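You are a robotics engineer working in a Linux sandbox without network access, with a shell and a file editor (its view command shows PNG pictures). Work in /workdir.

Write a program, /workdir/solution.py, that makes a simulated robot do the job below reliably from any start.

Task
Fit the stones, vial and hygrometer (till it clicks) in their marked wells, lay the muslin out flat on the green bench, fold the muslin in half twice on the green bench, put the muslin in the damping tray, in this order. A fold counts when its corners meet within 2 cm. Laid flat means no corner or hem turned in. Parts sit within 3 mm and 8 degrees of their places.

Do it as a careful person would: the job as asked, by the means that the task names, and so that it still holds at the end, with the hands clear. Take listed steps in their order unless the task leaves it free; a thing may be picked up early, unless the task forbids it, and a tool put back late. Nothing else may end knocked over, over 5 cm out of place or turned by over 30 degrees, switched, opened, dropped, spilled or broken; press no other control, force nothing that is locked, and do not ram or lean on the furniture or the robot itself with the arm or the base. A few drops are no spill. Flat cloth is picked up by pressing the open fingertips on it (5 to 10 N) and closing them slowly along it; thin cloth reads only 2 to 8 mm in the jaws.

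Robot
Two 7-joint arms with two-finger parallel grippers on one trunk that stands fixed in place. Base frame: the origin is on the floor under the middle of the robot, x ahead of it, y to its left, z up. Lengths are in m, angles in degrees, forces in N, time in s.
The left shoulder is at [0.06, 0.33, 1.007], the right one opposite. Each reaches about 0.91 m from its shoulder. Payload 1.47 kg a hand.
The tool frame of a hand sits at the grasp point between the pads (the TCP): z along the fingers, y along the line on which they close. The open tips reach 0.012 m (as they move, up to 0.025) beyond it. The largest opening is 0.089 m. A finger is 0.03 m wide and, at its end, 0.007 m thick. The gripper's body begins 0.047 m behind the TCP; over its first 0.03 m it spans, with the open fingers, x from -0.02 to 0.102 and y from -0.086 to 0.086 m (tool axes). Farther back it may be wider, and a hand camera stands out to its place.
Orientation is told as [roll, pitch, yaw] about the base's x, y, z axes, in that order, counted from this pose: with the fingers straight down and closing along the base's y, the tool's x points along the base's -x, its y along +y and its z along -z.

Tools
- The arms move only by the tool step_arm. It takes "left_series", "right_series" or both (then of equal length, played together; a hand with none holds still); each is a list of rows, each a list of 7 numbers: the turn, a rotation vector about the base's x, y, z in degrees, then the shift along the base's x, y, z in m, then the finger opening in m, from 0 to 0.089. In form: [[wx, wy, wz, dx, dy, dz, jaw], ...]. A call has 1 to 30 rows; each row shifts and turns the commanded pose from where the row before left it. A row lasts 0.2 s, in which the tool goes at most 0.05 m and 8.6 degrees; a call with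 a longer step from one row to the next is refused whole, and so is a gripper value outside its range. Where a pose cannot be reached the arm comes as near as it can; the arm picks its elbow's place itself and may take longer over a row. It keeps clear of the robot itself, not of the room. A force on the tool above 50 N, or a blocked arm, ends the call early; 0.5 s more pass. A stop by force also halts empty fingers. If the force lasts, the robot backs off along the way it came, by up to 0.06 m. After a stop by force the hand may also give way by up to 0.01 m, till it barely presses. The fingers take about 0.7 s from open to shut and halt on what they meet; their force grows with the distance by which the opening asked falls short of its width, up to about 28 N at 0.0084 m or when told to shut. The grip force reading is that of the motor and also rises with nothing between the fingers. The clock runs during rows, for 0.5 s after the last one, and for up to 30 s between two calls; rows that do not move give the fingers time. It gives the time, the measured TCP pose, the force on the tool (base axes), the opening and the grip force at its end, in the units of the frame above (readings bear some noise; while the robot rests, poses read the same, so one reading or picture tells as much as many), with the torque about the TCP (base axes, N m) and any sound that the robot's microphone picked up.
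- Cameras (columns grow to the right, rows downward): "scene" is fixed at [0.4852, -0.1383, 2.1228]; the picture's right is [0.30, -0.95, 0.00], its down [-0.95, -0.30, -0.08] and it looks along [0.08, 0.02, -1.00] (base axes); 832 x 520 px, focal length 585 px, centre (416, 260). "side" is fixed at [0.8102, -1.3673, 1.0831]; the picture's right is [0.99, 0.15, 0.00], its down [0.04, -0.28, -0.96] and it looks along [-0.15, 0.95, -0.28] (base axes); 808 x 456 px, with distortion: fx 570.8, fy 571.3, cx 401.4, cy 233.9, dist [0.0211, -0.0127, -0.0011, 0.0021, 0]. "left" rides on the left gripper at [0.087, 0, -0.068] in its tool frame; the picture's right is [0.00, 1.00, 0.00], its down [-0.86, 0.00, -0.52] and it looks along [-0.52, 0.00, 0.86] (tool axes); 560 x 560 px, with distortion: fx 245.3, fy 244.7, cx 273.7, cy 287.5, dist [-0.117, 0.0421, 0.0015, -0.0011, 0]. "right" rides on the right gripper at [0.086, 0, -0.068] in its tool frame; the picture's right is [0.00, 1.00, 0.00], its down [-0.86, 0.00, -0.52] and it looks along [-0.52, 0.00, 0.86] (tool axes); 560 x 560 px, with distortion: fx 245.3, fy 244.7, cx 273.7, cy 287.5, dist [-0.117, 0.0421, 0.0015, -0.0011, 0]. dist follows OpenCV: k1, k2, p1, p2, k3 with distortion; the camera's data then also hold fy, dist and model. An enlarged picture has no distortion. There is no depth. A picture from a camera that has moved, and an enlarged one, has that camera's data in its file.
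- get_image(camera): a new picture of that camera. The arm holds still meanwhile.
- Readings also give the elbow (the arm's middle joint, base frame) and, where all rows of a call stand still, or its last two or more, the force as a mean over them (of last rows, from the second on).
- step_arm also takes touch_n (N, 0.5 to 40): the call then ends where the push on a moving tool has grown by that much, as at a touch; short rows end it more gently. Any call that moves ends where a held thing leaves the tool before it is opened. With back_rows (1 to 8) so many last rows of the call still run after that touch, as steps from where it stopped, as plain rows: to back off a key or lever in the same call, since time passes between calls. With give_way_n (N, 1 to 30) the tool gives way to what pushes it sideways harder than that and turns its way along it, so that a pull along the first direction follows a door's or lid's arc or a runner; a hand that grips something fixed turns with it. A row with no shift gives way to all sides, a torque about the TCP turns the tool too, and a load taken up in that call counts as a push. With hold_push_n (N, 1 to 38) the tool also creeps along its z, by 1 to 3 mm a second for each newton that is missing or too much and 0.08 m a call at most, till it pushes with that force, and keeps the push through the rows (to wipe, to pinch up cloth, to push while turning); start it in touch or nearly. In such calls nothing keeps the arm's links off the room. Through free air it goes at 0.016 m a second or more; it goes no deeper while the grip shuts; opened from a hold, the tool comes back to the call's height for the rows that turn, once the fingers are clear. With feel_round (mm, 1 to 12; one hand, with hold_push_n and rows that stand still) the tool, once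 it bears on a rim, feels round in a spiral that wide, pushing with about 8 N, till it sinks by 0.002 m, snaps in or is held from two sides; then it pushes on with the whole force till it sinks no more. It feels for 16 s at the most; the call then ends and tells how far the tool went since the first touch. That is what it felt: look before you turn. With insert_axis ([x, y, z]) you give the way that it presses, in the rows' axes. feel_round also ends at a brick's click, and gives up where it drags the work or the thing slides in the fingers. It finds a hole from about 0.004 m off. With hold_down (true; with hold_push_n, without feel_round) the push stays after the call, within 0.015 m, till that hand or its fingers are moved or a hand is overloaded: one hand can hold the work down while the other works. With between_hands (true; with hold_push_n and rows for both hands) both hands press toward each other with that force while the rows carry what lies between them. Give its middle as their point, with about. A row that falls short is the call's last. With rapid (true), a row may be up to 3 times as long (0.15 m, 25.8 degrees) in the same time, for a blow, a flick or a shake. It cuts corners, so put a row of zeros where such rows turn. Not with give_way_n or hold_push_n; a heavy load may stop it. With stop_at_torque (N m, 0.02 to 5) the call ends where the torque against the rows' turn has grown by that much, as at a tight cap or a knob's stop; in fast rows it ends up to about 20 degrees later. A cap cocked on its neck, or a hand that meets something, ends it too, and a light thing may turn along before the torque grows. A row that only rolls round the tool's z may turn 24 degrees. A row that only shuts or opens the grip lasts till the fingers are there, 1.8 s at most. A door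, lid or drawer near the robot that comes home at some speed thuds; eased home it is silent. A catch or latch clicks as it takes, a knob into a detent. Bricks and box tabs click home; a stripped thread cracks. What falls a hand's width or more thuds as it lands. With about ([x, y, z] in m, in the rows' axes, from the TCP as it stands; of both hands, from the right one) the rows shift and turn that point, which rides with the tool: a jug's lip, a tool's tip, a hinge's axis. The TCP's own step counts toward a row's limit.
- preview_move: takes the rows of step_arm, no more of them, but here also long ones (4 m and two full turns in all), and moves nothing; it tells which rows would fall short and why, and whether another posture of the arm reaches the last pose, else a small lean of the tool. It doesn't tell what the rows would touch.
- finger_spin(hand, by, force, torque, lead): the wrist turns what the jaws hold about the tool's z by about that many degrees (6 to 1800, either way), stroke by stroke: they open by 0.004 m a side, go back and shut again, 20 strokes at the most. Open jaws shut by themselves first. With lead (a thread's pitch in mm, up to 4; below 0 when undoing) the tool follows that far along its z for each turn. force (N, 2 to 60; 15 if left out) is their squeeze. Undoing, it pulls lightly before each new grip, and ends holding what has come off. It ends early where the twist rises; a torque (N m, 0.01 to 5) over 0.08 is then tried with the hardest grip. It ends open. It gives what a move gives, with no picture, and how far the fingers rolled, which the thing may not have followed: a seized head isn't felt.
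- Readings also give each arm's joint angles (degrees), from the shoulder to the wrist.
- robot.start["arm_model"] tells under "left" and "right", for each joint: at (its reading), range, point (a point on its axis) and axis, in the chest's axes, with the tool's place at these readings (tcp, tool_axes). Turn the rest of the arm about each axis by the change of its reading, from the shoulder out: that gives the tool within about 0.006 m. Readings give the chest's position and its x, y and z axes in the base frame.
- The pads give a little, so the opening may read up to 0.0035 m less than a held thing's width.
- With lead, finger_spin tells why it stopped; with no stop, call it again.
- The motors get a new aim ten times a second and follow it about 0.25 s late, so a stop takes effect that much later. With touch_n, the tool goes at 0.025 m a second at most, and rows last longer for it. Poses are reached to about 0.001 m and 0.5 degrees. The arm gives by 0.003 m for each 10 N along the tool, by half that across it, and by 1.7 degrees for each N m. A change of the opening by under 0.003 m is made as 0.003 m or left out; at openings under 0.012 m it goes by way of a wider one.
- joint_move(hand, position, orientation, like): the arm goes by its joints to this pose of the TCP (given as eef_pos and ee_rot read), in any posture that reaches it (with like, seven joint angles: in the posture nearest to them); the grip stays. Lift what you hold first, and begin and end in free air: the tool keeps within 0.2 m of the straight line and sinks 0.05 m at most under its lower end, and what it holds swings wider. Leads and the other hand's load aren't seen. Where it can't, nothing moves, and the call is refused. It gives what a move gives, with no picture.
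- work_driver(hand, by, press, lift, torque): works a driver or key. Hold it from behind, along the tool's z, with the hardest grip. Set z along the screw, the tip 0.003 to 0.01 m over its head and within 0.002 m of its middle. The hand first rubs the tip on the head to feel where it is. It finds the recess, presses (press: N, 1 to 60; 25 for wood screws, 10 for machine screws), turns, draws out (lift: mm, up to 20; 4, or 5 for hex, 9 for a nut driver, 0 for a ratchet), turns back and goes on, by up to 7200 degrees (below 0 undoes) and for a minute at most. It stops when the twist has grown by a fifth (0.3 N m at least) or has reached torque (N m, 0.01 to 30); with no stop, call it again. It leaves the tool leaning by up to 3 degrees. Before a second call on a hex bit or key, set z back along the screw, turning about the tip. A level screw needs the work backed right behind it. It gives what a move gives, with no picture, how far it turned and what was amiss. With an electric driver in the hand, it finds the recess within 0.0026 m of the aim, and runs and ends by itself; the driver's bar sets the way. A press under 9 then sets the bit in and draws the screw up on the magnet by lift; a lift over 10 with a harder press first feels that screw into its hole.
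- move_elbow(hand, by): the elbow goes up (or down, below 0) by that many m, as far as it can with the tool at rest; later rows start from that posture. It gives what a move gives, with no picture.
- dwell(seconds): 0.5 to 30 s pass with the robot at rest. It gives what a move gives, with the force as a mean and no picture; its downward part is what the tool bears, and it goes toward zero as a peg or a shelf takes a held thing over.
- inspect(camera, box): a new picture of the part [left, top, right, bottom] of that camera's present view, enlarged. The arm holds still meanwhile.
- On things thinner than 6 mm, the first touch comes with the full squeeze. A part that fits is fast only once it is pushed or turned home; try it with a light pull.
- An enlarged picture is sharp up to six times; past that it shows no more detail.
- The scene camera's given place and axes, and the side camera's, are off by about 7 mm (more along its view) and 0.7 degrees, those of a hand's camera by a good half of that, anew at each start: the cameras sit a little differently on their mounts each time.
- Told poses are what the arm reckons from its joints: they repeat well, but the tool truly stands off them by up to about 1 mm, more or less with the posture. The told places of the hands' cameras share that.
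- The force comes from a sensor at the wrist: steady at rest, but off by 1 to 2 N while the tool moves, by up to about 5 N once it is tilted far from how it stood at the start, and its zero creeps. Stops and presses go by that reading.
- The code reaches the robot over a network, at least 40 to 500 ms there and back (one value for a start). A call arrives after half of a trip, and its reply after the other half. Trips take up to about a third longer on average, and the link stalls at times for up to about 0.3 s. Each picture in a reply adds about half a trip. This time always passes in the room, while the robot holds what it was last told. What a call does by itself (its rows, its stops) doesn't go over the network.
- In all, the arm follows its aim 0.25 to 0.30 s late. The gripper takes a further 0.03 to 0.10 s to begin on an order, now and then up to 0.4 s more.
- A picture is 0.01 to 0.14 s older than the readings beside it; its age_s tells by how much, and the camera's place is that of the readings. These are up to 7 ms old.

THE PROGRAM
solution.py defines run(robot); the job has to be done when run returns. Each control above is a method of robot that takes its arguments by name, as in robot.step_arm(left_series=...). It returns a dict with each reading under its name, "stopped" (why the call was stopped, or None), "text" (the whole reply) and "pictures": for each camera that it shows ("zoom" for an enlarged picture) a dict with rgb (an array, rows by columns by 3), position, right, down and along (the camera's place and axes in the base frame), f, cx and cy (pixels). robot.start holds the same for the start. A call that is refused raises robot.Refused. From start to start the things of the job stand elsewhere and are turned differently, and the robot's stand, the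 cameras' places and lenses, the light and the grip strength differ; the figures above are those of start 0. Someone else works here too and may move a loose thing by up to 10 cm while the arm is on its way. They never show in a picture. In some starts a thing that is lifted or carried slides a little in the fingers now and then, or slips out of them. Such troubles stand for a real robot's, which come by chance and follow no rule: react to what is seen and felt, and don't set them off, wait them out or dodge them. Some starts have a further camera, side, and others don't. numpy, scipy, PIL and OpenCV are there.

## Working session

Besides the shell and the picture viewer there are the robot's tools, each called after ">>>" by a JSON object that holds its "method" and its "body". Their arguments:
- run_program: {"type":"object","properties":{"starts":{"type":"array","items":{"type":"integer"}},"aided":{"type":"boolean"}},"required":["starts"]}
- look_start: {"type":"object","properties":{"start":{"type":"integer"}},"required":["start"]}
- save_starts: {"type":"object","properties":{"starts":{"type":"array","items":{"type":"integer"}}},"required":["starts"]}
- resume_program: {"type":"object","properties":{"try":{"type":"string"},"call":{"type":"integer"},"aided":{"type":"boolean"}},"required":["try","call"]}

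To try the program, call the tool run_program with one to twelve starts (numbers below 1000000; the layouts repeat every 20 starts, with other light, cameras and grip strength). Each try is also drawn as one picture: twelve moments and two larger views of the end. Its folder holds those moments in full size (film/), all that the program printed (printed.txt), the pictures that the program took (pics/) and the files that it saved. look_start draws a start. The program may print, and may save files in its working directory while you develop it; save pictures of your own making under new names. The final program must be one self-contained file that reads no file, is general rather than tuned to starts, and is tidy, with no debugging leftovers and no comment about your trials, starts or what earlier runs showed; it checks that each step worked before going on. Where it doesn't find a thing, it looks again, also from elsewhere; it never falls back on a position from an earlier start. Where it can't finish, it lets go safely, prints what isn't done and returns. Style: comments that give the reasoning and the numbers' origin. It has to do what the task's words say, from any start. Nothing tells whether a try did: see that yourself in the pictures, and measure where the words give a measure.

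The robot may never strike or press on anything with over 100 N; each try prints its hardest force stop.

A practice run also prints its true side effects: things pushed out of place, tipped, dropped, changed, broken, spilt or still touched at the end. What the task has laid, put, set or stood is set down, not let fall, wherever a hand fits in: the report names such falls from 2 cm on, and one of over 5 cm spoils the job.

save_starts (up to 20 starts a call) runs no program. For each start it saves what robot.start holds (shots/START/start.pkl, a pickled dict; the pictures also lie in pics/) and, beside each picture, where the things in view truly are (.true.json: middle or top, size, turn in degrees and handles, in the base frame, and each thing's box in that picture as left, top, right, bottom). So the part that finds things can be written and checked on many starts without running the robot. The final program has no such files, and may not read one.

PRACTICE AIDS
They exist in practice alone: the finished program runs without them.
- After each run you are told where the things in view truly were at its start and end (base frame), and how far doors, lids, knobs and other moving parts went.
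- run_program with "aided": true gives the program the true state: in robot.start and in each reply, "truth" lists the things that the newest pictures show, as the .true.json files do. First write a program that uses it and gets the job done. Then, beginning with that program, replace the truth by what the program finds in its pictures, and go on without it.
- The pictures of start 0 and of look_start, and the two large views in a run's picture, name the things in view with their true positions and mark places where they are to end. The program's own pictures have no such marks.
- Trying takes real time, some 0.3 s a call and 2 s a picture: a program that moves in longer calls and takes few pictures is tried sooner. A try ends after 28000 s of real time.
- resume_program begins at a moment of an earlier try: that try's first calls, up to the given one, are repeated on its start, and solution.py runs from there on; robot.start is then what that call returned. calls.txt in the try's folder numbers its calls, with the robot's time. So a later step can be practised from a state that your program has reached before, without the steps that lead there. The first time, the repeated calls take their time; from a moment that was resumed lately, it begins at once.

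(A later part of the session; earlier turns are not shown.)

```bash
cd /workdir; cat src/a_arms.py src/b_eyes.py; cat build.sh buildx.sh; cat dev/log.py dev/report.py
```

```text
import itertools

import cv2
import numpy as np
from scipy import ndimage, optimize
from scipy.spatial.transform import Rotation

HANDS = ('left', 'right')
SHOULDER = {'left': np.array([0.06, 0.33, 1.007]), 'right': np.array([0.06, -0.33, 1.007])}
OPEN = 0.089
BENCH_Z = 0.73
FINGERS_DOWN = np.diag([-1.0, 1.0, -1.0])      # the tool's axes at roll = pitch = yaw = 0


class Failed(Exception):
    """A step of the job could not be finished."""


# ---------------------------------------------------------------- plane geometry

def unit(v):
    v = np.asarray(v, float)
    return v / max(np.linalg.norm(v), 1e-12)


def length(v):
    return np.linalg.norm(v, axis=-1)


def heading(v):
    return float(np.degrees(np.arctan2(v[1], v[0])))


def toward(degrees):
    a = np.radians(degrees)
    return np.stack([np.cos(a), np.sin(a)], -1)


def wrap(degrees):
    return (degrees + 180.0) % 360.0 - 180.0


def cross(a, b):
    return a[..., 0] * b[..., 1] - a[..., 1] * b[..., 0]


def left_of(v):
    return np.stack([-v[..., 1], v[..., 0]], -1)


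def at_height(xy, z):
    xy = np.asarray(xy, float)
    return np.concatenate([xy, np.broadcast_to(z, xy.shape[:-1])[..., None]], -1)


def other(hand):
    return 'left' if hand == 'right' else 'right'


# ---------------------------------------------------------------- moving the arms

def tip_length(jaw):
    """How far the fingertips reach beyond the TCP: they swing on an arc as they close."""
    return float(np.interp(jaw, [0, 0.015, 0.03, 0.05, 0.07, OPEN],
                           [0.0243, 0.0249, 0.0248, 0.0227, 0.0185, 0.012]))


class Pose:
    """Place of the TCP, yaw, lean and opening. The yaw is not wrapped, so that it also tells
    which way round the wrist turns. The lean points where the fingers point, in degrees."""

    def __init__(self, p, yaw, lean=(0, 0), jaw=0.0):
        self.p, self.yaw = np.array(p, float), float(yaw)
        self.lean, self.jaw = np.array(lean, float), float(jaw)

    @classmethod
    def from_axes(cls, p, axes, near_yaw, jaw):
        z = axes[:, 2]
        lean = unit(z[:2]) * np.degrees(np.arctan2(length(z[:2]), -z[2]))
        upright = Rotation.from_rotvec([-lean[1], lean[0], 0], degrees=True).as_matrix()
        yaw = heading((upright @ axes @ FINGERS_DOWN)[:, 0])
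        return cls(p, near_yaw + wrap(yaw - near_yaw), lean, jaw)

    @property
    def xy(self):
        return self.p[:2]

    @property
    def z(self):
        return self.p[2]

    @property
    def axes(self):
        lean = Rotation.from_rotvec([self.lean[1], -self.lean[0], 0], degrees=True)
        return (lean * Rotation.from_euler('z', self.yaw, degrees=True)).as_matrix() @ FINGERS_DOWN

    def but(self, p=None, xy=None, z=None, yaw=None, lean=None, jaw=None):
        p = np.array(self.p if p is None else p, float)
        if xy is not None:
            p[:2] = xy
        if z is not None:
            p[2] = z
        return Pose(p, self.yaw if yaw is None else yaw, self.lean if lean is None else lean,
                    self.jaw if jaw is None else jaw)

    def mix(self, to, t):
        return Pose(self.p + t * (to.p - self.p), self.yaw + t * (to.yaw - self.yaw),
                    self.lean + t * (to.lean - self.lean), self.jaw + t * (to.jaw - self.jaw))


def azimuth(hand, p):
    return heading(np.asarray(p)[:2] - SHOULDER[hand][:2])


def spare_reach(hand, pose):
    """By the arm model the wrist lies 0.247 m behind the TCP and 0.076 m toward the shoulder,
    and can get 0.649 m away from the shoulder."""
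    z, d = pose.axes[:, 2], pose.p - SHOULDER[hand]
    out = unit([d[0], d[1], 0])
    return 0.649 - length(d - 0.247 * z - 0.076 * unit(out - z * (out @ z)))


def leaned(hand, pose, way=None, most=60):
    """The pose, with the fingers leaning outward just so far that the arm reaches it."""
    way = unit(pose.xy - SHOULDER[hand][:2]) if way is None else np.asarray(way, float)
    for angle in np.arange(0, most + 0.1, 2.5):
        result = pose.but(lean=pose.lean + angle * way)
        if spare_reach(hand, result) >= 0.02:
            break
    return result


class Arms:
    """Turns poses into rows of step_arm and keeps track of what was commanded."""

    def __init__(self, robot):
        self.robot, self.reply, self.heard, self.cmd = robot, robot.start, '', {}
        for hand in HANDS:
            wrist = self.reply[hand + '_joint angles'][6] * (1 if hand == 'left' else -1)
            place, width = self.reply[hand + '_eef_pos'], self.width(hand)
            self.cmd[hand] = Pose.from_axes(place, self.axes(hand), azimuth(hand, place) + 180 + wrist,
                                            width if width > 0.01 else 0.0)

    def axes(self, hand):
        turn = Rotation.from_euler('xyz', self.reply[hand + '_ee_rot'], degrees=True)
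        return turn.as_matrix() @ FINGERS_DOWN

    def pose(self, hand):
        cmd = self.cmd[hand]
        return Pose.from_axes(self.reply[hand + '_eef_pos'], self.axes(hand), cmd.yaw, cmd.jaw)

    def width(self, hand):
        return self.reply[hand + '_width']

    def force(self, hand):
        return np.array(self.reply[hand + '_wrist_force'])

    def wrist_yaw(self, hand, places, yaw, period=180, near=None):
        """Of the yaws that equal this one but for the period, the one nearest to `near` that the
        wrist can hold at all the places. Its stop lies where the yaw equals the arm's azimuth."""
        azimuths = [azimuth(hand, p) for p in np.atleast_2d(places)]
        low, high = max(azimuths) + 12, min(azimuths) + 348
        near = self.cmd[hand].yaw if near is None else near
        options = yaw + period * np.arange(-8, 9)
        beyond = np.maximum(np.maximum(low - options, options - high), 0)
        return float(np.clip(options[np.argmin(1000 * beyond + abs(options - near))], low, high))

    def play(self, paths, **options):
        """One row for each pose of the paths. Returns why the robot stopped early, or None."""
        for first in range(0, len(next(iter(paths.values()))), 30):
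            series = {}
            for hand, path in paths.items():
                rows = series[hand + '_series'] = []
                for pose in path[first:first + 30]:
                    before, self.cmd[hand] = self.cmd[hand], pose
                    turn = Rotation.from_matrix(pose.axes @ before.axes.T).as_rotvec(degrees=True)
                    rows.append([float(v) for v in (*turn, *(pose.p - before.p), np.clip(pose.jaw, 0, OPEN))])
            self.reply = self.robot.step_arm(**series, **options)
            self.heard += self.reply['text']
            extra = [l for l in self.reply['text'].split('\n') if not l.startswith(('time', 'left_', 'right_', 'chest', 'stopped')) and 'joints allow' not in l]  #DEV
            if extra: print('   TEXT', extra)  #DEV
            stopped = self.reply['stopped']
            open('joints.txt', 'a').write('%.1f %s\n' % (self.reply['time'], '  |  '.join('%s y%.0f l%s %s' % (self.cmd[h].p.round(2), self.cmd[h].yaw, self.cmd[h].lean.round(), np.round(self.reply[h + '_joint angles']).astype(int).tolist()) for h in HANDS)))  #DEV
            push = options.get('hold_push_n', 0)
            lag = max(length(self.pose(hand).p - self.cmd[hand].p) for hand in paths)
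            if not stopped and not push and lag > 0.008: print('   lag', self.reply['time'], [(self.pose(h).p - self.cmd[h].p).round(3).tolist() for h in paths])  #DEV
            if not stopped and not push and lag > 0.03:
                stopped = 'the arm fell short'
            if stopped or push:
                for hand in paths:
                    # A pushing tool has crept along its axis, and gives by 0.3 mm a newton.
                    reached = self.pose(hand)
                    self.cmd[hand] = reached.but(p=reached.p + 0.0003 * push * (not stopped) * reached.axes[:, 2])
            if stopped:
                if 'touch_n' not in options or 'force on the tool changed' not in stopped: print('   STOP', self.reply['time'], stopped)  #DEV
                return stopped
        return None

    def go(self, goals, step=0.045, turn=8.0, rest=0, **options):
        """Moves the hands together through their goals (a pose or a list of poses each)."""
        goals = {h: g if isinstance(g, list) else [g] for h, g in goals.items()}
        paths = {h: [self.cmd[h]] for h in goals}
        for k in range(max(map(len, goals.values()))):
            legs = {h: (paths[h][-1], g[min(k, len(g) - 1)]) for h, g in goals.items()}
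            rows = max(max(length(b.p - a.p) / step, (abs(b.yaw - a.yaw) + length(b.lean - a.lean)) / turn, 1)
                       for a, b in legs.values())
            rows = int(np.ceil(rows - 1e-9))
            for h, (a, b) in legs.items():
                paths[h] += [a.mix(b, (i + 1) / rows) for i in range(rows)]
        return self.play({h: path[1:] + [path[-1]] * rest for h, path in paths.items()}, **options)

    def unwind(self, hand):
        """While the upper arm stands upright, joints 1 and 3 can drift against each other toward their
        stops, and a wrist that was straight can come out bent the other way. This turns them back;
        it needs free air round the hand."""
        pose, joints = self.pose(hand), self.reply[hand + '_joint angles']
        if (abs(joints[2]) > 50 or joints[5] < 0) and pose.z > 0.95:
            print('   unwind', hand, self.reply[hand + '_joint angles'])  #DEV
            try:
                self.reply = self.robot.joint_move(hand=hand, position=pose.p.tolist(),
                                                   orientation=list(self.reply[hand + '_ee_rot']),
                                                   like=[azimuth(hand, pose.p), 0, 0, 110, 0, 75, 0])
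            except self.robot.Refused:
                print('   REFUSED')  #DEV
                return
            self.cmd[hand] = self.pose(hand)

    def point(self, hand, in_tool):
        """Where a point that rides with the tool is now."""
        return self.pose(hand).p + self.axes(hand) @ in_tool

    def settle(self, hand, xy, in_tool=np.zeros(3)):
        """Brings that point over xy, taking out the millimetre or so by which the arm misses a pose."""
        for _ in range(3):
            miss = xy - self.point(hand, in_tool)[:2]
            if length(miss) > 0.00025:
                self.go({hand: self.cmd[hand].but(xy=self.cmd[hand].xy + miss)})

    def touch_down(self, hand, lowest, force=3, step=0.004):
        """Lowers the hand till it feels something. Returns whether it did."""
        return bool(self.go({hand: self.cmd[hand].but(z=lowest)}, step=step, touch_n=force))


# ---------------------------------------------------------------- cameras

CAMERA_IN_TOOL = np.array([0.087, 0, -0.068])
CAMERA_AXES = np.array([[0, 1, 0], [-0.855, 0, -0.519], [-0.519, 0, 0.855]])     # right, down, along


class View:
    """A hand camera's picture with its place. `mount` corrects the told place: a shift and a
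    rotation vector, both in the tool's axes. `white` is the bench's tint in this camera."""

    def __init__(self, picture, tool, mount, white):
        self.picture, self.tool, self.white, self.rgb = picture, tool, white, picture['rgb']
        tool_axes = tool.axes
        self.at = np.array(picture['position'], float) + tool_axes @ mount[:3]
        told = np.array([picture['right'], picture['down'], picture['along']], float)
        self.axes = told @ Rotation.from_rotvec(tool_axes @ mount[3:6]).as_matrix().T
        self.focal = np.array([picture['f'], picture.get('fy') or picture['f']])
        self.centre = np.array([picture['cx'], picture['cy']]) - 0.5    # array indices are pixel middles
        self.dist = np.zeros(5) if picture.get('dist') is None else np.array(picture['dist'], float)

    def mounted(self, mount):
        return View(self.picture, self.tool, mount, self.white)

    def pixel(self, points):
        c = (np.asarray(points, float) - self.at) @ self.axes.T
        x, y = np.moveaxis(np.clip(c[..., :2] / np.maximum(c[..., 2:], 1e-4), -3, 3), -1, 0)
        k1, k2, p1, p2, k3 = self.dist
        r = x * x + y * y
        g = 1 + r * (k1 + r * (k2 + r * k3))
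        return self.centre + self.focal * np.stack([x * g + 2 * p1 * x * y + p2 * (r + 2 * x * x),
                                                    y * g + p1 * (r + 2 * y * y) + 2 * p2 * x * y], -1)

    def holds(self, pixels, margin=1):
        size = np.array(self.rgb.shape[1::-1])
        return np.all((pixels >= margin) & (pixels <= size - 1 - margin), -1)

    def hit(self, pixels, z):
        """Where the pixels' rays meet the level plane at height z."""
        seen = ((np.asarray(pixels, float) - self.centre) / self.focal).reshape(-1, 1, 2)
        ideal = cv2.undistortPointsIter(seen, np.eye(3), self.dist, None, None, (cv2.TERM_CRITERIA_COUNT, 20, 0))
        rays = at_height(ideal.reshape(np.shape(pixels)), 1.0) @ self.axes
        return self.at[:2] + rays[..., :2] * (z - self.at[2]) / rays[..., 2:]

    def cast(self, points, z):
        """Where points in space appear on the level plane at height z."""
        rays = np.asarray(points, float) - self.at
        return self.at[:2] + rays[..., :2] * (z - self.at[2]) / rays[..., 2:]


class Map:
    """A square of the bench as seen from straight above: columns along x, rows along y."""

    def __init__(self, centre, half, cell):
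        self.origin, self.cell = np.asarray(centre, float)[:2] - half, cell
        self.size = int(round(2 * half / cell))
        steps = np.arange(self.size)
        self.places = self.xy(np.stack(np.meshgrid(steps, steps), -1))

    def xy(self, cells):
        return self.origin + np.asarray(cells, float) * self.cell

    def cells(self, xy):
        return (np.asarray(xy, float) - self.origin) / self.cell

    def draw(self, view, z):
        """The view laid on the plane at height z, and where it has anything to show."""
        pixels = view.pixel(at_height(self.places, z)).astype(np.float32)
        return cv2.remap(view.rgb, pixels[..., 0], pixels[..., 1], cv2.INTER_LINEAR), view.holds(pixels)

    def tints(self, view, z, blur=1.0, shade=1.0):
        """How much warmer and yellower than the bench each place looks, and where that can be
        told: inside the picture, and at most `shade` darker than the bench (the fingers are black)."""
        image, shown = self.draw(view, z)
        warm, yellow, light = tints(image, blur)
        return warm - view.white[0], yellow - view.white[1], shown & (light > view.white[2] - shade)

    def region(self, polygon):
        mask = np.zeros((self.size, self.size), np.uint8)
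        return cv2.fillPoly(mask, [np.round(self.cells(polygon) * 16).astype(np.int32)], 1, shift=4) > 0

    def outlines(self, mask):
        """Outer outlines of the mask's blobs, the largest first."""
        found = cv2.findContours(mask.astype(np.uint8), cv2.RETR_EXTERNAL, cv2.CHAIN_APPROX_NONE)[0]
        return [self.xy(c[:, 0]) for c in sorted(found, key=cv2.contourArea, reverse=True)]


def sample(image, pixels):
    return ndimage.map_coordinates(image, [pixels[..., 1], pixels[..., 0]], order=1, mode='nearest')


def tints(rgb, blur):
    """Logarithms of red over green, of green over blue, and of the brightest of the three. The
    two ratios stay the same in light and shadow; a colour cast only adds a constant to them."""
    red, green, blue = np.moveaxis(np.log(cv2.GaussianBlur(rgb.astype(np.float32), (0, 0), blur) + 4), -1, 0)
    return red - green, green - blue, np.maximum(np.maximum(red, green), blue)


def area(outline):
    return abs(np.sum(cross(outline, np.roll(outline, -1, 0)))) / 2


def hull(points):
    return cv2.convexHull(np.asarray(points, np.float32))[:, 0].astype(float)


def depth_in(polygon, xy):
    """Distance from the polygon's outline: above zero inside it."""
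    return cv2.pointPolygonTest(np.asarray(polygon, np.float32), (float(xy[0]), float(xy[1])), True)


class Eyes:
    """The two hand cameras. Only they are used: no arm hides their view, and their mounts can be measured."""

    def __init__(self, arms):
        self.arms, self.mount, self.white, self.lens = arms, {hand: np.zeros(6) for hand in HANDS}, {}, {}

    def look(self, hand, box=None):
        robot = self.arms.robot
        reply = robot.get_image(camera=hand) if box is None else robot.inspect(camera=hand, box=list(box))
        self.truth = reply.get('truth')  #DEV
        picture = reply['pictures'][hand if box is None else 'zoom']
        if hand not in self.white:
            # Under any colour cast the bench is the one large thing with green above red and blue.
            warm, yellow, light = tints(picture['rgb'], 1.5)
            green = (warm < -0.07) & (yellow > 0.02) & (light > np.log(50))
            if green.mean() < 0.03:
                raise Failed('the green bench is not in view')
            self.white[hand] = [np.median(values[green]) for values in (warm, yellow, light)]
            self.lens[hand] = picture
        return View(picture, self.arms.pose(hand), self.mount[hand], self.white[hand])

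    def zoom(self, hand, point, half):
        """An enlarged picture of what lies within `half` of the point."""
        tool = self.arms.pose(hand)
        told = dict(self.lens[hand], position=tool.p + tool.axes @ CAMERA_IN_TOOL)
        told.update(zip(('right', 'down', 'along'), CAMERA_AXES @ tool.axes.T))
        view = View(told, tool, self.mount[hand], None)
        size = len(view.rgb)
        reach = np.clip(view.focal[0] * half / ((point - view.at) @ view.axes[2]), size / 12, size / 2)
        middle = np.clip(view.pixel(point), reach, size - reach)
        return self.look(hand, [int(v) for v in (*middle - reach, *middle + reach)])

    def pose_to_see(self, hand, camera, target, yaw=None):
        """Pose with the camera at a place, looking 12 degrees off the fingers' direction at the
        target, which then lies in the middle of what the gripper leaves free of the picture."""
        camera = np.asarray(camera, float)
        yaw = azimuth(hand, camera) + 180 if yaw is None else yaw
        sight, wanted = np.array([-np.sin(np.radians(12)), 0, np.cos(np.radians(12))]), unit(target - camera)
        lean = optimize.least_squares(lambda v: Pose(camera, yaw, v).axes @ sight - wanted, [0.1, 0.1]).x
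        pose = Pose(camera, yaw, lean, OPEN)
        return leaned(hand, pose.but(p=camera - pose.axes @ CAMERA_IN_TOOL))

    def mount_by_fingers(self, hand, views):
        """Shifts the camera till the fully open fingers' known outline lies on their dark image."""
        view = views[0].mounted(np.zeros(6))
        axes = view.tool.axes
        grey = ndimage.gaussian_filter(np.mean([v.rgb[..., 1] for v in views], 0), 1.0)
        points, normals = [], []
        for side in (-1, 1):
            y = side * self.arms.width(hand) / 2
            edge = view.tool.p + np.array([[0.015, y + side * 0.006, 0.012], [0.015, y, 0.012],
                                           [-0.015, y, 0.012], [-0.015, y, -0.008]]) @ axes.T
            for a, b, count in zip(edge, edge[1:], (6, 10, 10)):
                points += [a + t * (b - a) for t in np.linspace(0.2, 0.8, count)]
                normals += [side * left_of(unit(view.pixel(b) - view.pixel(a)))] * count
        points, normals = np.array(points), np.array(normals)

        def cost(shift):
            pixels = view.pixel(points - (shift @ axes.T)[..., None, :])
            near_out, near_in, far_out, far_in = (sample(grey, pixels + k * normals) for k in (1, -1, 3, -3))
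            return -np.mean(np.clip((near_out - near_in) / (far_out + far_in + 10), -0.3, 0.3), -1)

        steps = np.linspace(-0.012, 0.012, 25)
        grid = np.stack(np.meshgrid(steps, steps, steps), -1).reshape(-1, 3)
        start = grid[np.argmin(cost(grid))]
        simplex = np.vstack([start, start + 0.0005 * np.eye(3)])
        best = optimize.minimize(cost, start, method='Nelder-Mead', options=dict(initial_simplex=simplex, xatol=2e-5))
        self.mount[hand] = np.r_[best.x, 0, 0, 0]
        print('fingers', hand, (best.x * 1e3).round(1), round(-best.fun, 2))  #DEV
#!/bin/sh
cat dev/log.py src/[a-k]_*.py dev/report.py > solution.py; python -m py_compile solution.py
#!/bin/sh
cat dev/log.py src/[a-j]_*.py dev/report.py dev/x_common.py dev/y_common.py $1 > solution.py; python -m py_compile solution.py
import pickle, builtins
_LOG = open('log.txt', 'w')
def print(*a, **k):
    builtins.print(*a, file=_LOG, flush=True)
def keep(name, obj):
    pickle.dump(obj, open(name + '.pkl', 'wb'))

PLANS, NOTES = [], []
def note(*a):
    NOTES.append(''.join(a))
def report(handler, v, sheet, z=None):
    T = [t for t in handler.eyes.truth or [] if t['name'] == 'muslin']; t = T[0] if T else {}
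    tag = ' '.join(NOTES); NOTES.clear(); z = z or CLOTH_Z
    plan = Map(sheet.centre, 0.24, 0.001); im = plan.draw(v, z)[0]
    C = np.array(t.get('own_corners', np.zeros((0, 3))))
    for p in C: cv2.circle(im, tuple(map(int, plan.cells(v.cast(p, z)))), 3, (0, 0, 255), -1)
    im = np.ascontiguousarray(im[::-1])
    for c in sheet.corners:
        if c.score > 0.1:
            u = plan.cells(c.p).astype(int); cv2.putText(im, '%.1f' % c.score, (int(u[0]) - 12, int(480 - u[1]) - 6), 0, 0.6, (255, 0, 0), 2)
    cv2.putText(im, '%s a%.2f' % (tag, sheet.open), (5, 26), 0, 0.9, (255, 255, 0), 2)
    PLANS.append(cv2.resize(im, (375, 375), interpolation=cv2.INTER_AREA))
    S = PLANS + [PLANS[0] * 0] * (-len(PLANS) % 4)
    cv2.imwrite('plans.png', np.vstack([np.hstack(S[i:i + 4]) for i in range(0, len(S), 4)])[..., ::-1])
    mm = lambda a: (np.asarray(a) * 1e3).round().astype(int).tolist()
    order = np.argsort((np.arctan2(*(sheet.frame - sheet.centre).T[::-1]) + np.pi))
    pairs = mm(sorted(length(a - b) for a, b in itertools.combinations(C, 2))) if len(C) else ''
    print('LOOK', len(PLANS), tag, 't%.0f' % handler.arms.reply['time'], 'a%.2f' % sheet.open, t.get('lies_open'), 'size', mm(sheet.size.ravel()), 'gaps', mm(sheet.gaps[order]), 'skew', np.round(sheet.skews[order]).astype(int).tolist(), 'dent', mm(sheet.dent), 'z', mm(C[:, 2].max() - 0.73) if len(C) else '', 'true', pairs)
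    pic = dict(v.picture); pic.pop('rgb')
    keep('look%d' % len(PLANS), dict(view=v.__dict__ | dict(tool=v.tool.__dict__, picture=pic), truth=t, outline=sheet.outline, tag=tag))

LAYOUTS = np.array([[0.473, -0.455], [0.417, -0.452], [0.374, -0.443], [0.383, -0.423], [0.398, -0.531], [0.411, -0.387], [0.469, -0.233], [0.39, -0.42], [0.374, -0.465], [0.467, -0.307], [0.421, -0.522], [0.342, -0.477], [0.431, -0.475], [0.435, -0.273], [0.369, -0.479], [0.499, -0.283], [0.413, -0.336], [0.5, -0.389], [0.449, -0.397], [0.474, -0.303]])
def layout(place): return int(np.argmin(length(LAYOUTS - place.tray.centre)))

def true_tip(handler, corner, seen):
    T = [t for t in handler.eyes.truth or [] if t['name'] == 'muslin' and 'own_corners' in t]
    if not T: return ''
    C = np.array(T[0]['own_corners']); q = C[np.argmin(length(C[:, :2] - corner))]
    return 'true z%.0f in%.0f err %s' % (1e3 * (q[2] - 0.73), 1e3 * (q[:2] - corner) @ unit(C[:, :2].mean(0) - corner), (1e3 * (seen - q[:2])).round())
```

```bash
cd /workdir; cat src/c_tray.py src/d_parts.py src/e_bench.py src/f_fit.py
```

```text
# ---------------------------------------------------------------- the tray

# The tray's own measures, in its frame: u along the row of wells, v from the bay toward the wells.
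TRAY_HALF = np.array([0.12, 0.165])
RIM_Z, STRIP_Z, BAY_Z = 0.76, 0.747, 0.737
WELL_U, WELL_V = (-0.096, -0.052, -0.008, 0.035, 0.088), 0.131     # STONE three times, WATER, METER
WELL_RADIUS = (0.0165, 0.0165, 0.0165, 0.0135, 0.0235)
LABEL_V, LABEL_HALF = 0.098, np.array([0.019, 0.007])
BAY_MIDDLE, BAY_HALF = np.array([0, -0.043]), 0.114
SQUARE = np.array([[-1.0, -1.0], [1, -1], [1, 1], [-1, 1]])


def strip_edges():
    """Points on the edges of the wells, the labels and the strip; normals toward the brighter side."""
    points, normals = [], []

    def line(a, b, count, normal):
        points.extend(np.linspace(a, b, count + 2)[1:-1])
        normals.extend([normal] * count)

    around = toward(np.arange(0, 360, 15))
    for u, radius in zip(WELL_U, WELL_RADIUS):
        points.extend([u, WELL_V] + radius * around)
        normals.extend(around)
        label = [u, LABEL_V] + LABEL_HALF * SQUARE
        for k, count in enumerate((7, 4, 7, 4)):
            line(label[k], label[(k + 1) % 4], count, toward(90 * k - 90))
    u, v = TRAY_HALF
    line([-u, v], [u, v], 24, [0, -1])
    line([-u, 0.095], [-u, v], 8, [1, 0])
    line([u, 0.095], [u, v], 8, [-1, 0])
    return np.array(points), np.array(normals, float)


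STRIP_POINTS, STRIP_NORMALS = strip_edges()


class Tray:
    """The tray's pose. `bleed` is how far bright areas spread over dark ones in the picture."""

    def __init__(self, x, y, yaw, bleed=0.0, z=STRIP_Z):
        self.centre, self.yaw, self.bleed, self.z = np.array([x, y]), yaw, bleed, z
        self.frame = toward(np.array([yaw, yaw + 90]))

    def xy(self, local):
        return self.centre + np.asarray(local, float) @ self.frame

    def well(self, index):
        return self.xy([WELL_U[index], WELL_V])

    def outline(self, margin=0.0):
        return self.xy((TRAY_HALF + margin) * SQUARE)

    def floor_at(self, xy):
        """Height of what a part stands on there."""
        u, v = self.frame @ (xy - self.centre)
        if abs(u) > TRAY_HALF[0] or abs(v) > TRAY_HALF[1]:
            return BENCH_Z
        return BAY_Z if v < BAY_MIDDLE[1] + BAY_HALF else STRIP_Z

    def edges_seen(self, view, span):
        """Searches across each edge of the strip for the steepest rise in red."""
        across = np.linspace(-span, span, 41)
        probes = self.xy(STRIP_POINTS[:, None] + STRIP_NORMALS[:, None] * across[:, None])
        pixels = view.pixel(at_height(probes, self.z))
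        red = sample(ndimage.gaussian_filter(view.rgb[..., 0].astype(float), 0.6), pixels)
        best = ndimage.gaussian_filter1d(red, max(1.0, 0.008 / span), axis=1, order=1).argmax(1)
        rows = np.arange(len(red))
        bright = red[:, -10:].mean(1)
        clear = (bright > 1.15 * red[:, :20].min(1)) & (bright > 0.5 * np.percentile(bright, 90))
        good = clear & (best > 2) & (best < 38) & view.holds(pixels).all(1)
        return np.flatnonzero(good), pixels[rows, best][good]

    def misfit(self, view, edges):
        which, pixels = edges
        local = (view.hit(pixels, self.z) - self.centre) @ self.frame.T
        return np.sum((local - STRIP_POINTS[which]) * STRIP_NORMALS[which], 1) + self.bleed

    def fitted(self, view, free_height=False):
        """This tray moved onto its edges in the view, or None if they aren't there."""
        tray = self
        for span in (0.005, 0.003, 0.002):
            edges = tray.edges_seen(view, span)
            if len(edges[0]) < 40:
                return None
            start = [*tray.centre, tray.yaw, 0.0] + [tray.z] * free_height
            fit = optimize.least_squares(lambda x: Tray(*x).misfit(view, edges), start, loss='cauchy',
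                                         f_scale=span / 5, x_scale=[1e-3, 1e-3, 0.5, 1e-3, 1e-3][:len(start)])
            tray = Tray(*fit.x)
        on_edge = abs(fit.fun) < 0.0007
        print('   fit', len(on_edge), on_edge.mean().round(2), (np.median(abs(fit.fun)) * 1e3).round(2))  #DEV
        return tray if on_edge.sum() >= 40 and on_edge.mean() > 0.7 else None


def spot_tray(view):
    """Searches the whole view for the row of five blue labels on a pale tray. Good to about 3 mm."""
    plan, stencil = Map(view.hit([view.centre[0], 190], STRIP_Z), 0.6, 0.003), Map((0, 0), 0.24, 0.003)
    warm, yellow, shown = plan.tints(view, STRIP_Z, 0.6)
    # Against the bench the tray's tints are +0.20 and -0.11, the labels' about -0.05 and -0.55.
    bluish = (np.clip((-yellow - warm - 0.05) / 0.35, 0, 1) * shown).astype(np.float32)
    pale = (np.clip((warm - 0.06) / 0.08, 0, 1) * shown).astype(np.float32)

    def contrast(feature, inner, outer):
        outer = outer & ~inner
        kernel = (inner / inner.sum() - outer / outer.sum()).astype(np.float32)
        return cv2.filter2D(feature, -1, kernel, borderType=cv2.BORDER_CONSTANT)

    def best_at(yaw):
        tray = Tray(0, 0, yaw)
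        labels = np.any([stencil.region(tray.xy([u, LABEL_V] + (LABEL_HALF - 0.0015) * SQUARE)) for u in WELL_U], 0)
        strip = stencil.region(tray.xy([0, LABEL_V] + [0.12, 0.02] * SQUARE))
        body = stencil.region(tray.outline()) & ~labels
        score = contrast(bluish, labels, strip) + 0.5 * contrast(pale, body, stencil.region(tray.outline(0.03)))
        row, column = np.unravel_index(score.argmax(), score.shape)
        return score.max(), Tray(*plan.xy([column, row]), yaw)

    rough = max(map(best_at, range(0, 360, 6)), key=lambda found: found[0])[1]
    score, tray = max(map(best_at, rough.yaw + np.arange(-4, 4.1)), key=lambda found: found[0])
    print('   spot', round(float(score), 2))  #DEV
    return tray if score > 0.5 else None


def mount_by_tray(views, trays, mount):
    """The camera mount that makes all views agree on one tray. Returns mount, tray and misfit."""
    x = np.r_[mount, trays[0].centre, trays[0].yaw, 0.0]
    for _ in range(2):
        edges = [tray.edges_seen(view, 0.002) for view, tray in zip(views, trays)]

        def misfits(x):
            found = [Tray(*x[6:]).misfit(view.mounted(x[:6]), e) for view, e in zip(views, edges)]
            # A weak pull toward the fingers' estimate holds what the views leave open.
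            return np.concatenate(found + [(x[:6] - mount) * [0.2, 0.2, 0.2, 0.06, 0.06, 0.06]])

        fit = optimize.least_squares(misfits, x, loss='soft_l1', f_scale=0.0003, x_scale=[1e-3] * 8 + [0.1, 1e-3])
        x = fit.x
        views, trays = [view.mounted(x[:6]) for view in views], [Tray(*x[6:])] * len(views)
    return x[:6], trays[0], np.percentile(abs(fit.fun), 70)


# ---------------------------------------------------------------- stones, vial and hygrometer

class Part:
    """A round part. It is found by a coloured cylinder: the stone itself, the vial's cap, the
    hygrometer's brass case. `band` is that cylinder's radius and its lower and upper height.
    The fingertips go down to `grip` above its foot."""

    def __init__(self, name, diameter, height, grip, band, colour, arc=180):
        self.name, self.diameter, self.height, self.grip = name, diameter, height, grip
        self.band, self.colour, self.arc = band, colour, arc

    def sightings(self, view, centre, half, floor):
        """Each blob of the part's colour as (place, misfit), taken to stand upright on the floor."""
        radius, low, high = self.band
        plan = Map(centre, half, half / 250)
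        warm, yellow, shown = plan.tints(view, floor + high, shade=1.7)
        coloured = (self.colour(warm, yellow) & shown).astype(np.uint8)
        shrink = (view.at[2] - floor - high) / (view.at[2] - floor - low)
        found = []
        for outline in plan.outlines(cv2.morphologyEx(coloured, cv2.MORPH_CLOSE, np.ones((5, 5), np.uint8))):
            if not 0.3 < area(hull(outline)) / (np.pi * radius ** 2) < 4:
                continue
            ways = toward(heading(view.at[:2] - outline.mean(0)) + np.linspace(-self.arc, self.arc, 37))
            reach = (outline @ ways.T).max(0)

            def misfit(x):
                foot = view.cast([*x[:2], floor + low], floor + high)
                bleed = x[2] * (self.arc == 180)       # only a whole outline tells how far the colour bleeds
                return np.maximum(ways @ x[:2] + radius, ways @ foot + radius * shrink) + bleed - reach

            fit = optimize.least_squares(misfit, [*outline.mean(0), 0], loss='soft_l1', f_scale=0.0005, x_scale=1e-3)
            found.append((fit.x[:2], np.percentile(abs(fit.fun), 80) + max(abs(fit.x[2]) - 0.001, 0), fit.x[2]))
        return found


# The colour limits lie halfway between the tray's tints and the part's. The hygrometer's thin far
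# rim fades in bright light and the pads mirror its sides, so only the arc facing the camera is used.
STONE = Part('stone', 0.032, 0.024, 0.013, (0.0155, 0, 0.024), lambda w, y: (w > 0.42) & (w > y + 0.2))
VIAL = Part('vial', 0.026, 0.074, 0.034, (0.0095, 0.06, 0.074), lambda w, y: y < -0.3)
HYGROMETER = Part('hygrometer', 0.046, 0.022, 0.011, (0.0225, 0, 0.022),
                  lambda w, y: (y > 0.15) & (w > 0.15) & (w < y + 0.25), arc=60)


# ---------------------------------------------------------------- the workplace

class Workplace:
    """What all steps share: the arms, the cameras, and where the bench and the tray are."""

    def __init__(self, robot):
        self.arms = Arms(robot)
        self.eyes = Eyes(self.arms)
        self.bench = self.tray = None

    def survey(self):
        """Each camera looks down on its half of the bench from three places."""
        arms, eyes = self.arms, self.eyes
        views = {hand: [eyes.look(hand)] for hand in HANDS}
        arms.go({hand: arms.cmd[hand].but(xy=SHOULDER[hand][:2] + [0.38, 0], z=1.1, jaw=OPEN) for hand in HANDS})
        for x, y, turn in ((0.42, 0.36, 110), (0.58, 0.33, 180)):
            goals = {}
            for hand, side in zip(HANDS, (1, -1)):
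                target = np.array([x, side * y, BENCH_Z])
                goals[hand] = eyes.pose_to_see(hand, target + [0, 0, 0.55], target, 180 + side * (turn - 180))
            arms.go(goals)
            for hand in HANDS:
                views[hand].append(eyes.look(hand))
        plan = Map((0.65, -0.15), 0.9, 0.004)
        green = np.zeros((plan.size, plan.size), bool)
        for hand in HANDS:
            eyes.mount_by_fingers(hand, views[hand])
            views[hand] = [view.mounted(eyes.mount[hand]) for view in views[hand]]
            for view in views[hand]:
                warm, yellow, shown = plan.tints(view, BENCH_Z)
                green |= shown & (abs(warm) < 0.09) & (abs(yellow) < 0.12)
        green = cv2.morphologyEx(green.astype(np.uint8), cv2.MORPH_OPEN, np.ones((7, 7), np.uint8))
        self.bench = hull(plan.outlines(green)[0])
        cv2.imwrite('bench.png', np.hstack([cv2.polylines(plan.draw(v, BENCH_Z)[0], [plan.cells(self.bench).astype(np.int32)], True, (255, 0, 0)) for h in HANDS for v in views[h][1:]])[..., ::-1])  #DEV
        self.tray = next(filter(None, map(spot_tray, views['right'][::-1] + views['left'][::-1])), None)
        if self.tray is None:
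            raise Failed('the tray was not found')

    def view_from(self, hand, camera, target, yaw=None):
        """Takes the camera there, well above everything on the bench, and looks."""
        out, now = at_height(unit(camera[:2] - SHOULDER[hand][:2]), 0), self.arms.cmd[hand]
        for aside in np.arange(0, 0.1, 0.01):
            # The elbow is at its stop when the wrist comes within 0.15 m of the shoulder.
            pose = self.eyes.pose_to_see(hand, camera + aside * out, target, yaw)
            if spare_reach(hand, pose) < 0.47:
                break
        self.arms.go({hand: [now.but(z=max(now.z, min(pose.z, 0.88))), pose]})
        return self.eyes.look(hand)

    def track_tray(self, view):
        """Updates the tray's place from the view. Returns whether it shows the tray."""
        tray = self.tray.fitted(view)
        if tray is None:
            tray = spot_tray(view)
            tray = tray and tray.fitted(view)
        self.tray = tray or self.tray
        return tray is not None

    def tray_views(self):
        """Views of the tray and what lies round it, from one side after another."""
        for u, v, height in ((0, 0.08, 0.3), (0, -0.12, 0.32), (0.1, 0.1, 0.48), (-0.1, -0.1, 0.48)):
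            target = np.array([*self.tray.xy([u, v]), STRIP_Z])
            yaw = self.arms.wrist_yaw('right', target, self.tray.yaw)
            view = self.view_from('right', target + [0, 0, height], target, yaw)
            if self.track_tray(view):
                yield view

    def see_tray(self):
        view = next(self.tray_views(), None)
        if view is None:
            raise Failed('the tray was not found')
        return view

    def calibrate(self):
        """The wells leave half a millimetre of play, so the right camera's mount is measured on
        the strip: from several heights, sides and yaws, which tell its shifts from its tilts."""
        hand = 'right'
        for _ in range(3):
            views, trays = [], []
            middle = np.array([*self.tray.xy([0, 0.12]), STRIP_Z])
            yaw = self.arms.wrist_yaw(hand, middle, self.tray.yaw)
            spin = 1 if yaw - azimuth(hand, middle) < 180 else -1
            for u, v, height, turn in ((0, 0, 0.32, 150), (0, 0, 0.2, 90), (0.08, 0.03, 0.2, 0), (-0.08, 0.03, 0.2, 0)):
                target = middle + [*np.array([u, v]) @ self.tray.frame, 0]
                view = self.view_from(hand, target + [0, 0, height], target, yaw + spin * turn)
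                tray = spot_tray(view)
                tray = tray and tray.fitted(view, free_height=True)
                if tray:
                    views.append(view)
                    trays.append(tray)
            if len(views) >= 3:
                mount, tray, misfit = mount_by_tray(views, trays, self.eyes.mount[hand])
                print('mount', len(views), (mount[:3] * 1e3).round(1), np.degrees(mount[3:]).round(2), round(misfit * 1e3, 2), tray.centre.round(4), round(tray.yaw, 1))  #DEV
                if misfit < 0.0008:
                    self.eyes.mount[hand], self.tray = mount, tray
                    return
            self.see_tray()
        raise Failed('the wells could not be measured')


class Fitter:
    """Puts the parts in their wells with the right hand. The fingers close across the row of
    wells, where no neighbour is in their way. A well's floor is level with the bay's."""

    def __init__(self, place):
        self.place, self.arms, self.eyes = place, place.arms, place.eyes

    def move(self, goals, **options):
        return self.arms.go({'right': goals}, **options)

    def tell(self, tag, part):  #DEV
        print(part.name, tag, 't', self.arms.reply['time'], 'w', self.arms.width('right'))  #DEV

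    def holds(self, part):
        return self.arms.width('right') > part.diameter - 0.008 > self.arms.cmd['right'].jaw

    def find(self, part, well):
        """Where the next such part stands. One in or by this well comes first; earlier wells are done."""
        for view in self.place.tray_views():
            tray = self.place.tray
            for view in (self.eyes.zoom('right', at_height(tray.centre, BAY_Z), 0.19), view):
                found = []
                for floor in (BAY_Z, BENCH_Z):
                    for xy, misfit, bias in part.sightings(view, tray.centre, 0.3, floor):
                        on_bench = tray.floor_at(xy) == BENCH_Z
                        if floor == BAY_Z: print('   seen', part.name, np.round(tray.frame @ (xy - tray.centre), 4), round(misfit * 1e3, 1), round(bias * 1e3, 1))  #DEV
                        done = any(length(xy - tray.well(k)) < 0.012 for k in range(well))
                        near = depth_in(self.place.bench, xy) > 0 and depth_in(tray.outline(), xy) > -0.13
                        if misfit < 0.004 and on_bench == (floor == BENCH_Z) and near and not done:
                            found.append(xy)
                if found:
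                    return min(found, key=lambda xy: length(xy - tray.well(well)))
        raise Failed(f'no upright {part.name} was found')

    def close_look(self, part, xy, floor, limit):
        """The part's place from an enlarged picture, if it stands within the limit of xy."""
        view = self.eyes.zoom('right', at_height(xy, floor + np.mean(part.band[1:])), 0.045)
        seen = part.sightings(view, xy, 0.055, floor)
        print('   near', [((((s[0] - xy) @ toward(self.arms.cmd['right'].yaw + np.array([0, 90])).T) * 1e3).round(1).tolist(), round(float(s[1]) * 1e3, 1), round(float(s[2]) * 1e3, 1)) for s in seen][:2])  #DEV
        return next((s[0] for s in seen if s[1] < 0.004 and length(s[0] - xy) < limit), None)

    def hover(self, part, xy, floor, well):
        jaw = part.diameter + 0.018
        yaw = self.arms.wrist_yaw('right', [xy, self.place.tray.well(well)], self.place.tray.yaw)
        pose = Pose([*xy, max(floor + part.height + 0.012 + tip_length(jaw), 0.8)], yaw, jaw=jaw)
        self.move([pose.but(z=np.clip(self.arms.cmd['right'].z, pose.z, 0.88)), pose])

    def grip(self, part, xy, floor):
        """Lowers the open fingers round the part and shuts them. Returns whether they hold it."""
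        self.arms.settle('right', xy)
        pose = self.arms.cmd['right'].but(z=floor + part.grip + tip_length(part.diameter))
        if self.move(pose, step=0.005, touch_n=4):
            return False
        self.move(pose.but(jaw=part.diameter + 0.004))
        self.move(pose.but(jaw=part.diameter - 0.012), rest=1)
        self.tell('gripped', part)  #DEV
        return self.holds(part)

    def pick(self, part, xy, well):
        """Grips the part. Returns the middle of its foot in the tool's axes, or None if it has gone."""
        arms, floor = self.arms, self.place.tray.floor_at(xy)
        self.hover(part, xy, floor, well)
        xy = self.close_look(part, xy, floor, 0.015)
        if xy is None or not self.grip(part, xy, floor):
            return None
        # The part and later the well are seen from the same side and distance, so that what is
        # left of the camera's error is the same for both.
        xy = self.close_look(part, arms.pose('right').xy, floor, 0.006)
        return None if xy is None else (at_height(xy, floor) - arms.pose('right').p) @ arms.axes('right')

    def carry(self, xy, foot):
        """Takes the part over xy, low enough that it would stay upright if it slipped."""
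        over = self.arms.cmd['right'].but(z=RIM_Z + 0.008 + foot[2])
        return self.move(over, step=0.02) or self.move(over.but(xy=xy), step=0.03)

    def insert(self, part, well, foot):
        """Lowers the held part into the well. Returns whether it sank in."""
        arms, place = self.arms, self.place
        for _ in range(3):
            target = place.tray.well(well)
            if self.carry(target, foot) or not self.holds(part):
                print('LOST', part.name)  #DEV
                return False
            self.tell('over', part)  #DEV
            place.track_tray(self.eyes.look('right'))
            if length(place.tray.well(well) - target) < 0.005:
                break
        over = STRIP_Z + 0.002 + foot[2]
        if self.move(arms.cmd['right'].but(z=over + 0.002), step=0.005, touch_n=4):
            return False
        place.tray = place.tray.fitted(self.eyes.look('right')) or place.tray
        print('   well moved', ((place.tray.well(well) - target) * 1e3).round(1))  #DEV
        # The well has 0.5 mm of play, and the aim is good to about 1 mm. Each miss makes the places
        # round it less likely. A part that is pressed hard on the rim or dragged over it tips
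        # between the pads, so it is lowered slowly and lifted again for each new try.
        places = Map(place.tray.well(well), 0.003, 0.0001).places.reshape(-1, 2)
        chance = np.exp(-(length(places - place.tray.well(well)) / 0.0014) ** 2)
        for _ in range(20):
            self.move(arms.cmd['right'].but(z=over))
            arms.settle('right', places[np.argmax(chance)], foot)
            m0, f0 = np.array(arms.reply['right_moment']), arms.force('right')  #DEV
            if not arms.touch_down('right', over - 0.005, force=2.5, step=0.0005):
                arms.touch_down('right', BAY_Z - 0.004 + foot[2], force=4, step=0.002)
            touched = arms.point('right', foot)
            F = toward(arms.cmd['right'].yaw + np.array([0, 90])).T  #DEV
            self.tell('touch %.4f %s' % (touched[2], ((touched[:2] - place.tray.well(well)) @ F * 1e3).round(1)), part)  #DEV
            print('   lever', (left_of(np.array(arms.reply['right_moment'] - m0)[:2]) @ F).round(3), (arms.force('right') - f0).round(1))  #DEV
            if not self.holds(part) or touched[2] > STRIP_Z + 0.0015:
                return False
            # A part that has slid down in the fingers meets the floor early, but still below the rim.
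            if touched[2] < STRIP_Z - 0.0035:
                return True
            chance *= 1 - 0.8 * np.exp(-(length(places - touched[:2]) / 0.0008) ** 2)
        return False

    def put_back(self, part, xy, foot):
        """A part that has shifted in the fingers rights itself when it is stood in the bay again."""
        if self.holds(part) and not self.carry(xy, foot):
            self.arms.touch_down('right', BAY_Z - 0.01 + foot[2], force=3, step=0.003)

    def let_go(self, part):
        pose = self.arms.pose('right').but(jaw=part.diameter + 0.014)
        self.move(pose, rest=2)
        self.move(pose.but(z=max(pose.z, STRIP_Z + part.height + 0.035)), step=0.02)

    def press_home(self, part, well):
        """Presses on the part with the shut fingertips; their height tells whether it is seated."""
        arms = self.arms
        seated = BAY_Z + part.height + tip_length(0)
        pose = arms.cmd['right'].but(xy=self.place.tray.well(well), z=seated + 0.02, jaw=0)
        self.move([pose.but(z=max(pose.z, arms.cmd['right'].z)), pose], rest=2)
        arms.touch_down('right', seated - 0.006, force=4, step=0.002)
        self.tell('top %.4f' % (arms.pose('right').z - seated), part)  #DEV
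        home = abs(arms.pose('right').z - seated) < 0.003
        if home and part is HYGROMETER:
            for push in (18, 25, 32):
                if 'snap' not in arms.heard:
                    arms.play({'right': [arms.cmd['right']] * 6}, hold_push_n=push)
                    print('push', push, 'snap' in arms.heard)  #DEV
            home = 'snap' in arms.heard
        self.move(pose)
        return home

    def fit(self, part, well):
        place = self.place
        for _ in range(8):
            self.arms.heard = ''
            xy = self.find(part, well)
            foot = self.pick(part, xy, well) if length(xy - place.tray.well(well)) > 0.003 else None
            if length(xy - place.tray.well(well)) <= 0.003 or foot is not None and self.insert(part, well, foot):
                self.let_go(part)
                if self.press_home(part, well):
                    return
                # It lies askew on the well's rim, and is taken out again.
                self.hover(part, place.tray.well(well), STRIP_Z, well)
                self.grip(part, place.tray.well(well), BAY_Z + 0.005)
                foot = np.array([0, 0, part.grip + tip_length(part.diameter) + 0.003])
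            if foot is not None:
                self.put_back(part, place.tray.xy([0, 0.03]), foot)
            self.let_go(part)
            print('RETRY', part.name)  #DEV
        raise Failed(f'the {part.name} would not go into its well')

    def run(self):
        for well, part in enumerate((STONE, STONE, STONE, VIAL, HYGROMETER)):
            self.fit(part, well)
```

```bash
cd /workdir; cat dev/layers.py; python dev/layers.py '04[0-6]*'; cat dev/lg2.sh; nproc
```

```text
import glob,pickle,sys,numpy as np,itertools,re,cv2
mm=lambda a:str((np.asarray(a)*1e3).round().astype(int).tolist()).ljust(20)
def axes(o):
    a=cv2.minAreaRect(o.astype(np.float32))[2]; a=np.radians((a+45)%90-45); return np.array([[np.cos(a),np.sin(a)],[-np.sin(a),np.cos(a)]])
S=[];P=[]
for pat in sys.argv[1:]:
  for run in sorted(glob.glob('runs/'+pat)):
    L=[pickle.load(open(f,'rb')) for f in sorted(glob.glob(run+'/look*.pkl'),key=lambda s:int(re.findall(r'look(\d+)',s)[0]))]
    ident=None
    for i,d in enumerate(L):
        t=d['truth']
        if 'own_corners' not in t: continue
        C=np.array(t['own_corners']); R=axes(d['outline']); Q=np.c_[C[:,:2]@R.T,C[:,2]-0.73]
        if t['lies_open']>0.88:
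            q=Q[:,:2]-Q[:,:2].mean(0)
            ident=[int(np.argmax(q@w)) for w in ([1,1],[-1,1],[-1,-1],[1,-1])]  # bo bi ti to
            flat=Q[ident]
        elif ident and 'fold1' in d['tag'] and 0.45<t['lies_open']<0.55:
            q=Q[ident]; row=[q[0,0]-q[1,0],q[3,0]-q[2,0],q[0,1]-q[1,1],q[2,1]-q[3,1]]
            print(run[5:],i+1,'strip top-bottom dx L,R / outward L,R',mm(row),'z',mm(q[:,2]),'flat far,near width',mm([flat[0,1]-flat[3,1],flat[1,1]-flat[2,1]]),'z',mm(flat[:,2])); S.append(row)
        elif ident and t['lies_open']<0.3 and 'fold2' in d['tag']:
            q=Q[ident]; sp=max(np.linalg.norm(a-b) for a,b in itertools.combinations(C,2))
            if sp<0.04:
                q[:,:2]-=q[1:3,:2].mean(0)
                print('            packet bo bi ti to  x',mm(q[:,0]),'y',mm(q[:,1]),'z',mm(q[:,2]),'spread',round(sp*1e3)); P.append(q)
print('strip median',mm(np.median(S,0)),'mad',mm(np.median(abs(S-np.median(S,0)),0)))
P=np.array(P); print('packet median x',mm(np.median(P[:,:,0],0)),'y',mm(np.median(P[:,:,1],0)),'sd',mm(P[:,:,0].std(0)),mm(P[:,:,1].std(0)))
044_start329 4 strip top-bottom dx L,R / outward L,R [0, -3, -10, 3]      z [7, 1, 1, 13]        flat far,near width [349, 355]           z [6, 1, 1, 11]       
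            packet bo bi ti to  x [-15, -1, 1, -4]     y [3, -1, 1, 1]        z [1, 3, 4, 16]        spread 19
046_start340 38 strip top-bottom dx L,R / outward L,R [-1, -6, 3, -16]     z [6, 6, 3, 18]        flat far,near width [343, 355]           z [1, 1, 1, 13]       
046_start342 8 strip top-bottom dx L,R / outward L,R [3, 10, 3, -6]       z [1, 1, 1, 1]         flat far,near width [326, 335]           z [1, 8, 1, 1]        
            packet bo bi ti to  x [-15, -6, 6, -5]     y [13, -2, 2, 9]       z [1, 2, 4, 3]         spread 24
046_start344 12 strip top-bottom dx L,R / outward L,R [0, 2, -3, 2]        z [5, 1, 2, 3]         flat far,near width [348, 353]           z [2, 3, 1, 1]        
046_start344 22 strip top-bottom dx L,R / outward L,R [2, 1, -14, 7]       z [5, 1, 1, 4]         flat far,near width [347, 352]           z [4, 1, 3, 2]        
046_start345 7 strip top-bottom dx L,R / outward L,R [7, 0, -7, 7]        z [4, 1, 3, 4]         flat far,near width [333, 328]           z [3, 2, 1, 1]        
046_start346 26 strip top-bottom dx L,R / outward L,R [-3, -1, -7, -2]     z [2, 1, 1, 2]         flat far,near width [342, 354]           z [1, 1, 2, 1]        
            packet bo bi ti to  x [-14, -2, 2, -3]     y [2, 5, -5, -3]       z [1, 1, 1, 2]         spread 17
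046_start347 19 strip top-bottom dx L,R / outward L,R [1, 8, 5, -6]        z [1, 1, 1, 1]         flat far,near width [334, 333]           z [1, 1, 1, 1]        
046_start348 7 strip top-bottom dx L,R / outward L,R [5, 2, -8, 7]        z [1, 1, 1, 2]         flat far,near width [329, 332]           z [1, 6, 1, 2]        
            packet bo bi ti to  x [-15, 1, -1, -3]     y [8, 1, -1, 5]        z [1, 1, 2, 6]         spread 17
046_start349 9 strip top-bottom dx L,R / outward L,R [4, 1, 5, -8]        z [7, 1, 4, 7]         flat far,near width [349, 344]           z [5, 6, 1, 5]        
            packet bo bi ti to  x [-13, -1, 1, -9]     y [9, -4, 4, 5]        z [1, 3, 5, 10]        spread 18
046_start350 17 strip top-bottom dx L,R / outward L,R [0, 0, -10, 3]       z [11, 9, 1, 6]        flat far,near width [337, 350]           z [9, 1, 6, 1]        
            packet bo bi ti to  x [-16, 5, -5, -7]     y [-3, 0, 0, 3]        z [1, 1, 4, 7]         spread 22
strip median [1, 1, -7, 2]        mad [2, 1, 4, 5]        
packet median x [-15, -1, 1, -5]     y [6, 0, 0, 4]         sd [1, 3, 3, 2]         [5, 3, 3, 4]        
#!/bin/sh
for d in runs/$1; do echo "== $d"; grep -E "^LOOK|excess|inside|LOST|STOP|Stopped|Error|NOHEM| tip h" $d/log.txt | sed 's/LOOK //; s/ size / s/; s/ gaps / g/; s/ skew / k/; s/, /,/g; s/ dent / d/; s/ z / z/; s/ true \[/ T[/; s/ err .*//; s/   tip /  ^/; s/ blunt / b/; s/ true z/ z/' | awk '{ if ($0 ~ /a0\.[0-7]/ && $0 !~ /fold|tray/) { sub(/ s\[.*/, ""); sub(/ t[0-9]+ a/, " "); sub(/ [0-9.]+$/, ""); printf "%s | ", $0 } else if ($0 ~ /^  \^/) printf "%s;", $0; else printf "\n%s", $0 }' ; echo; done
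2
```

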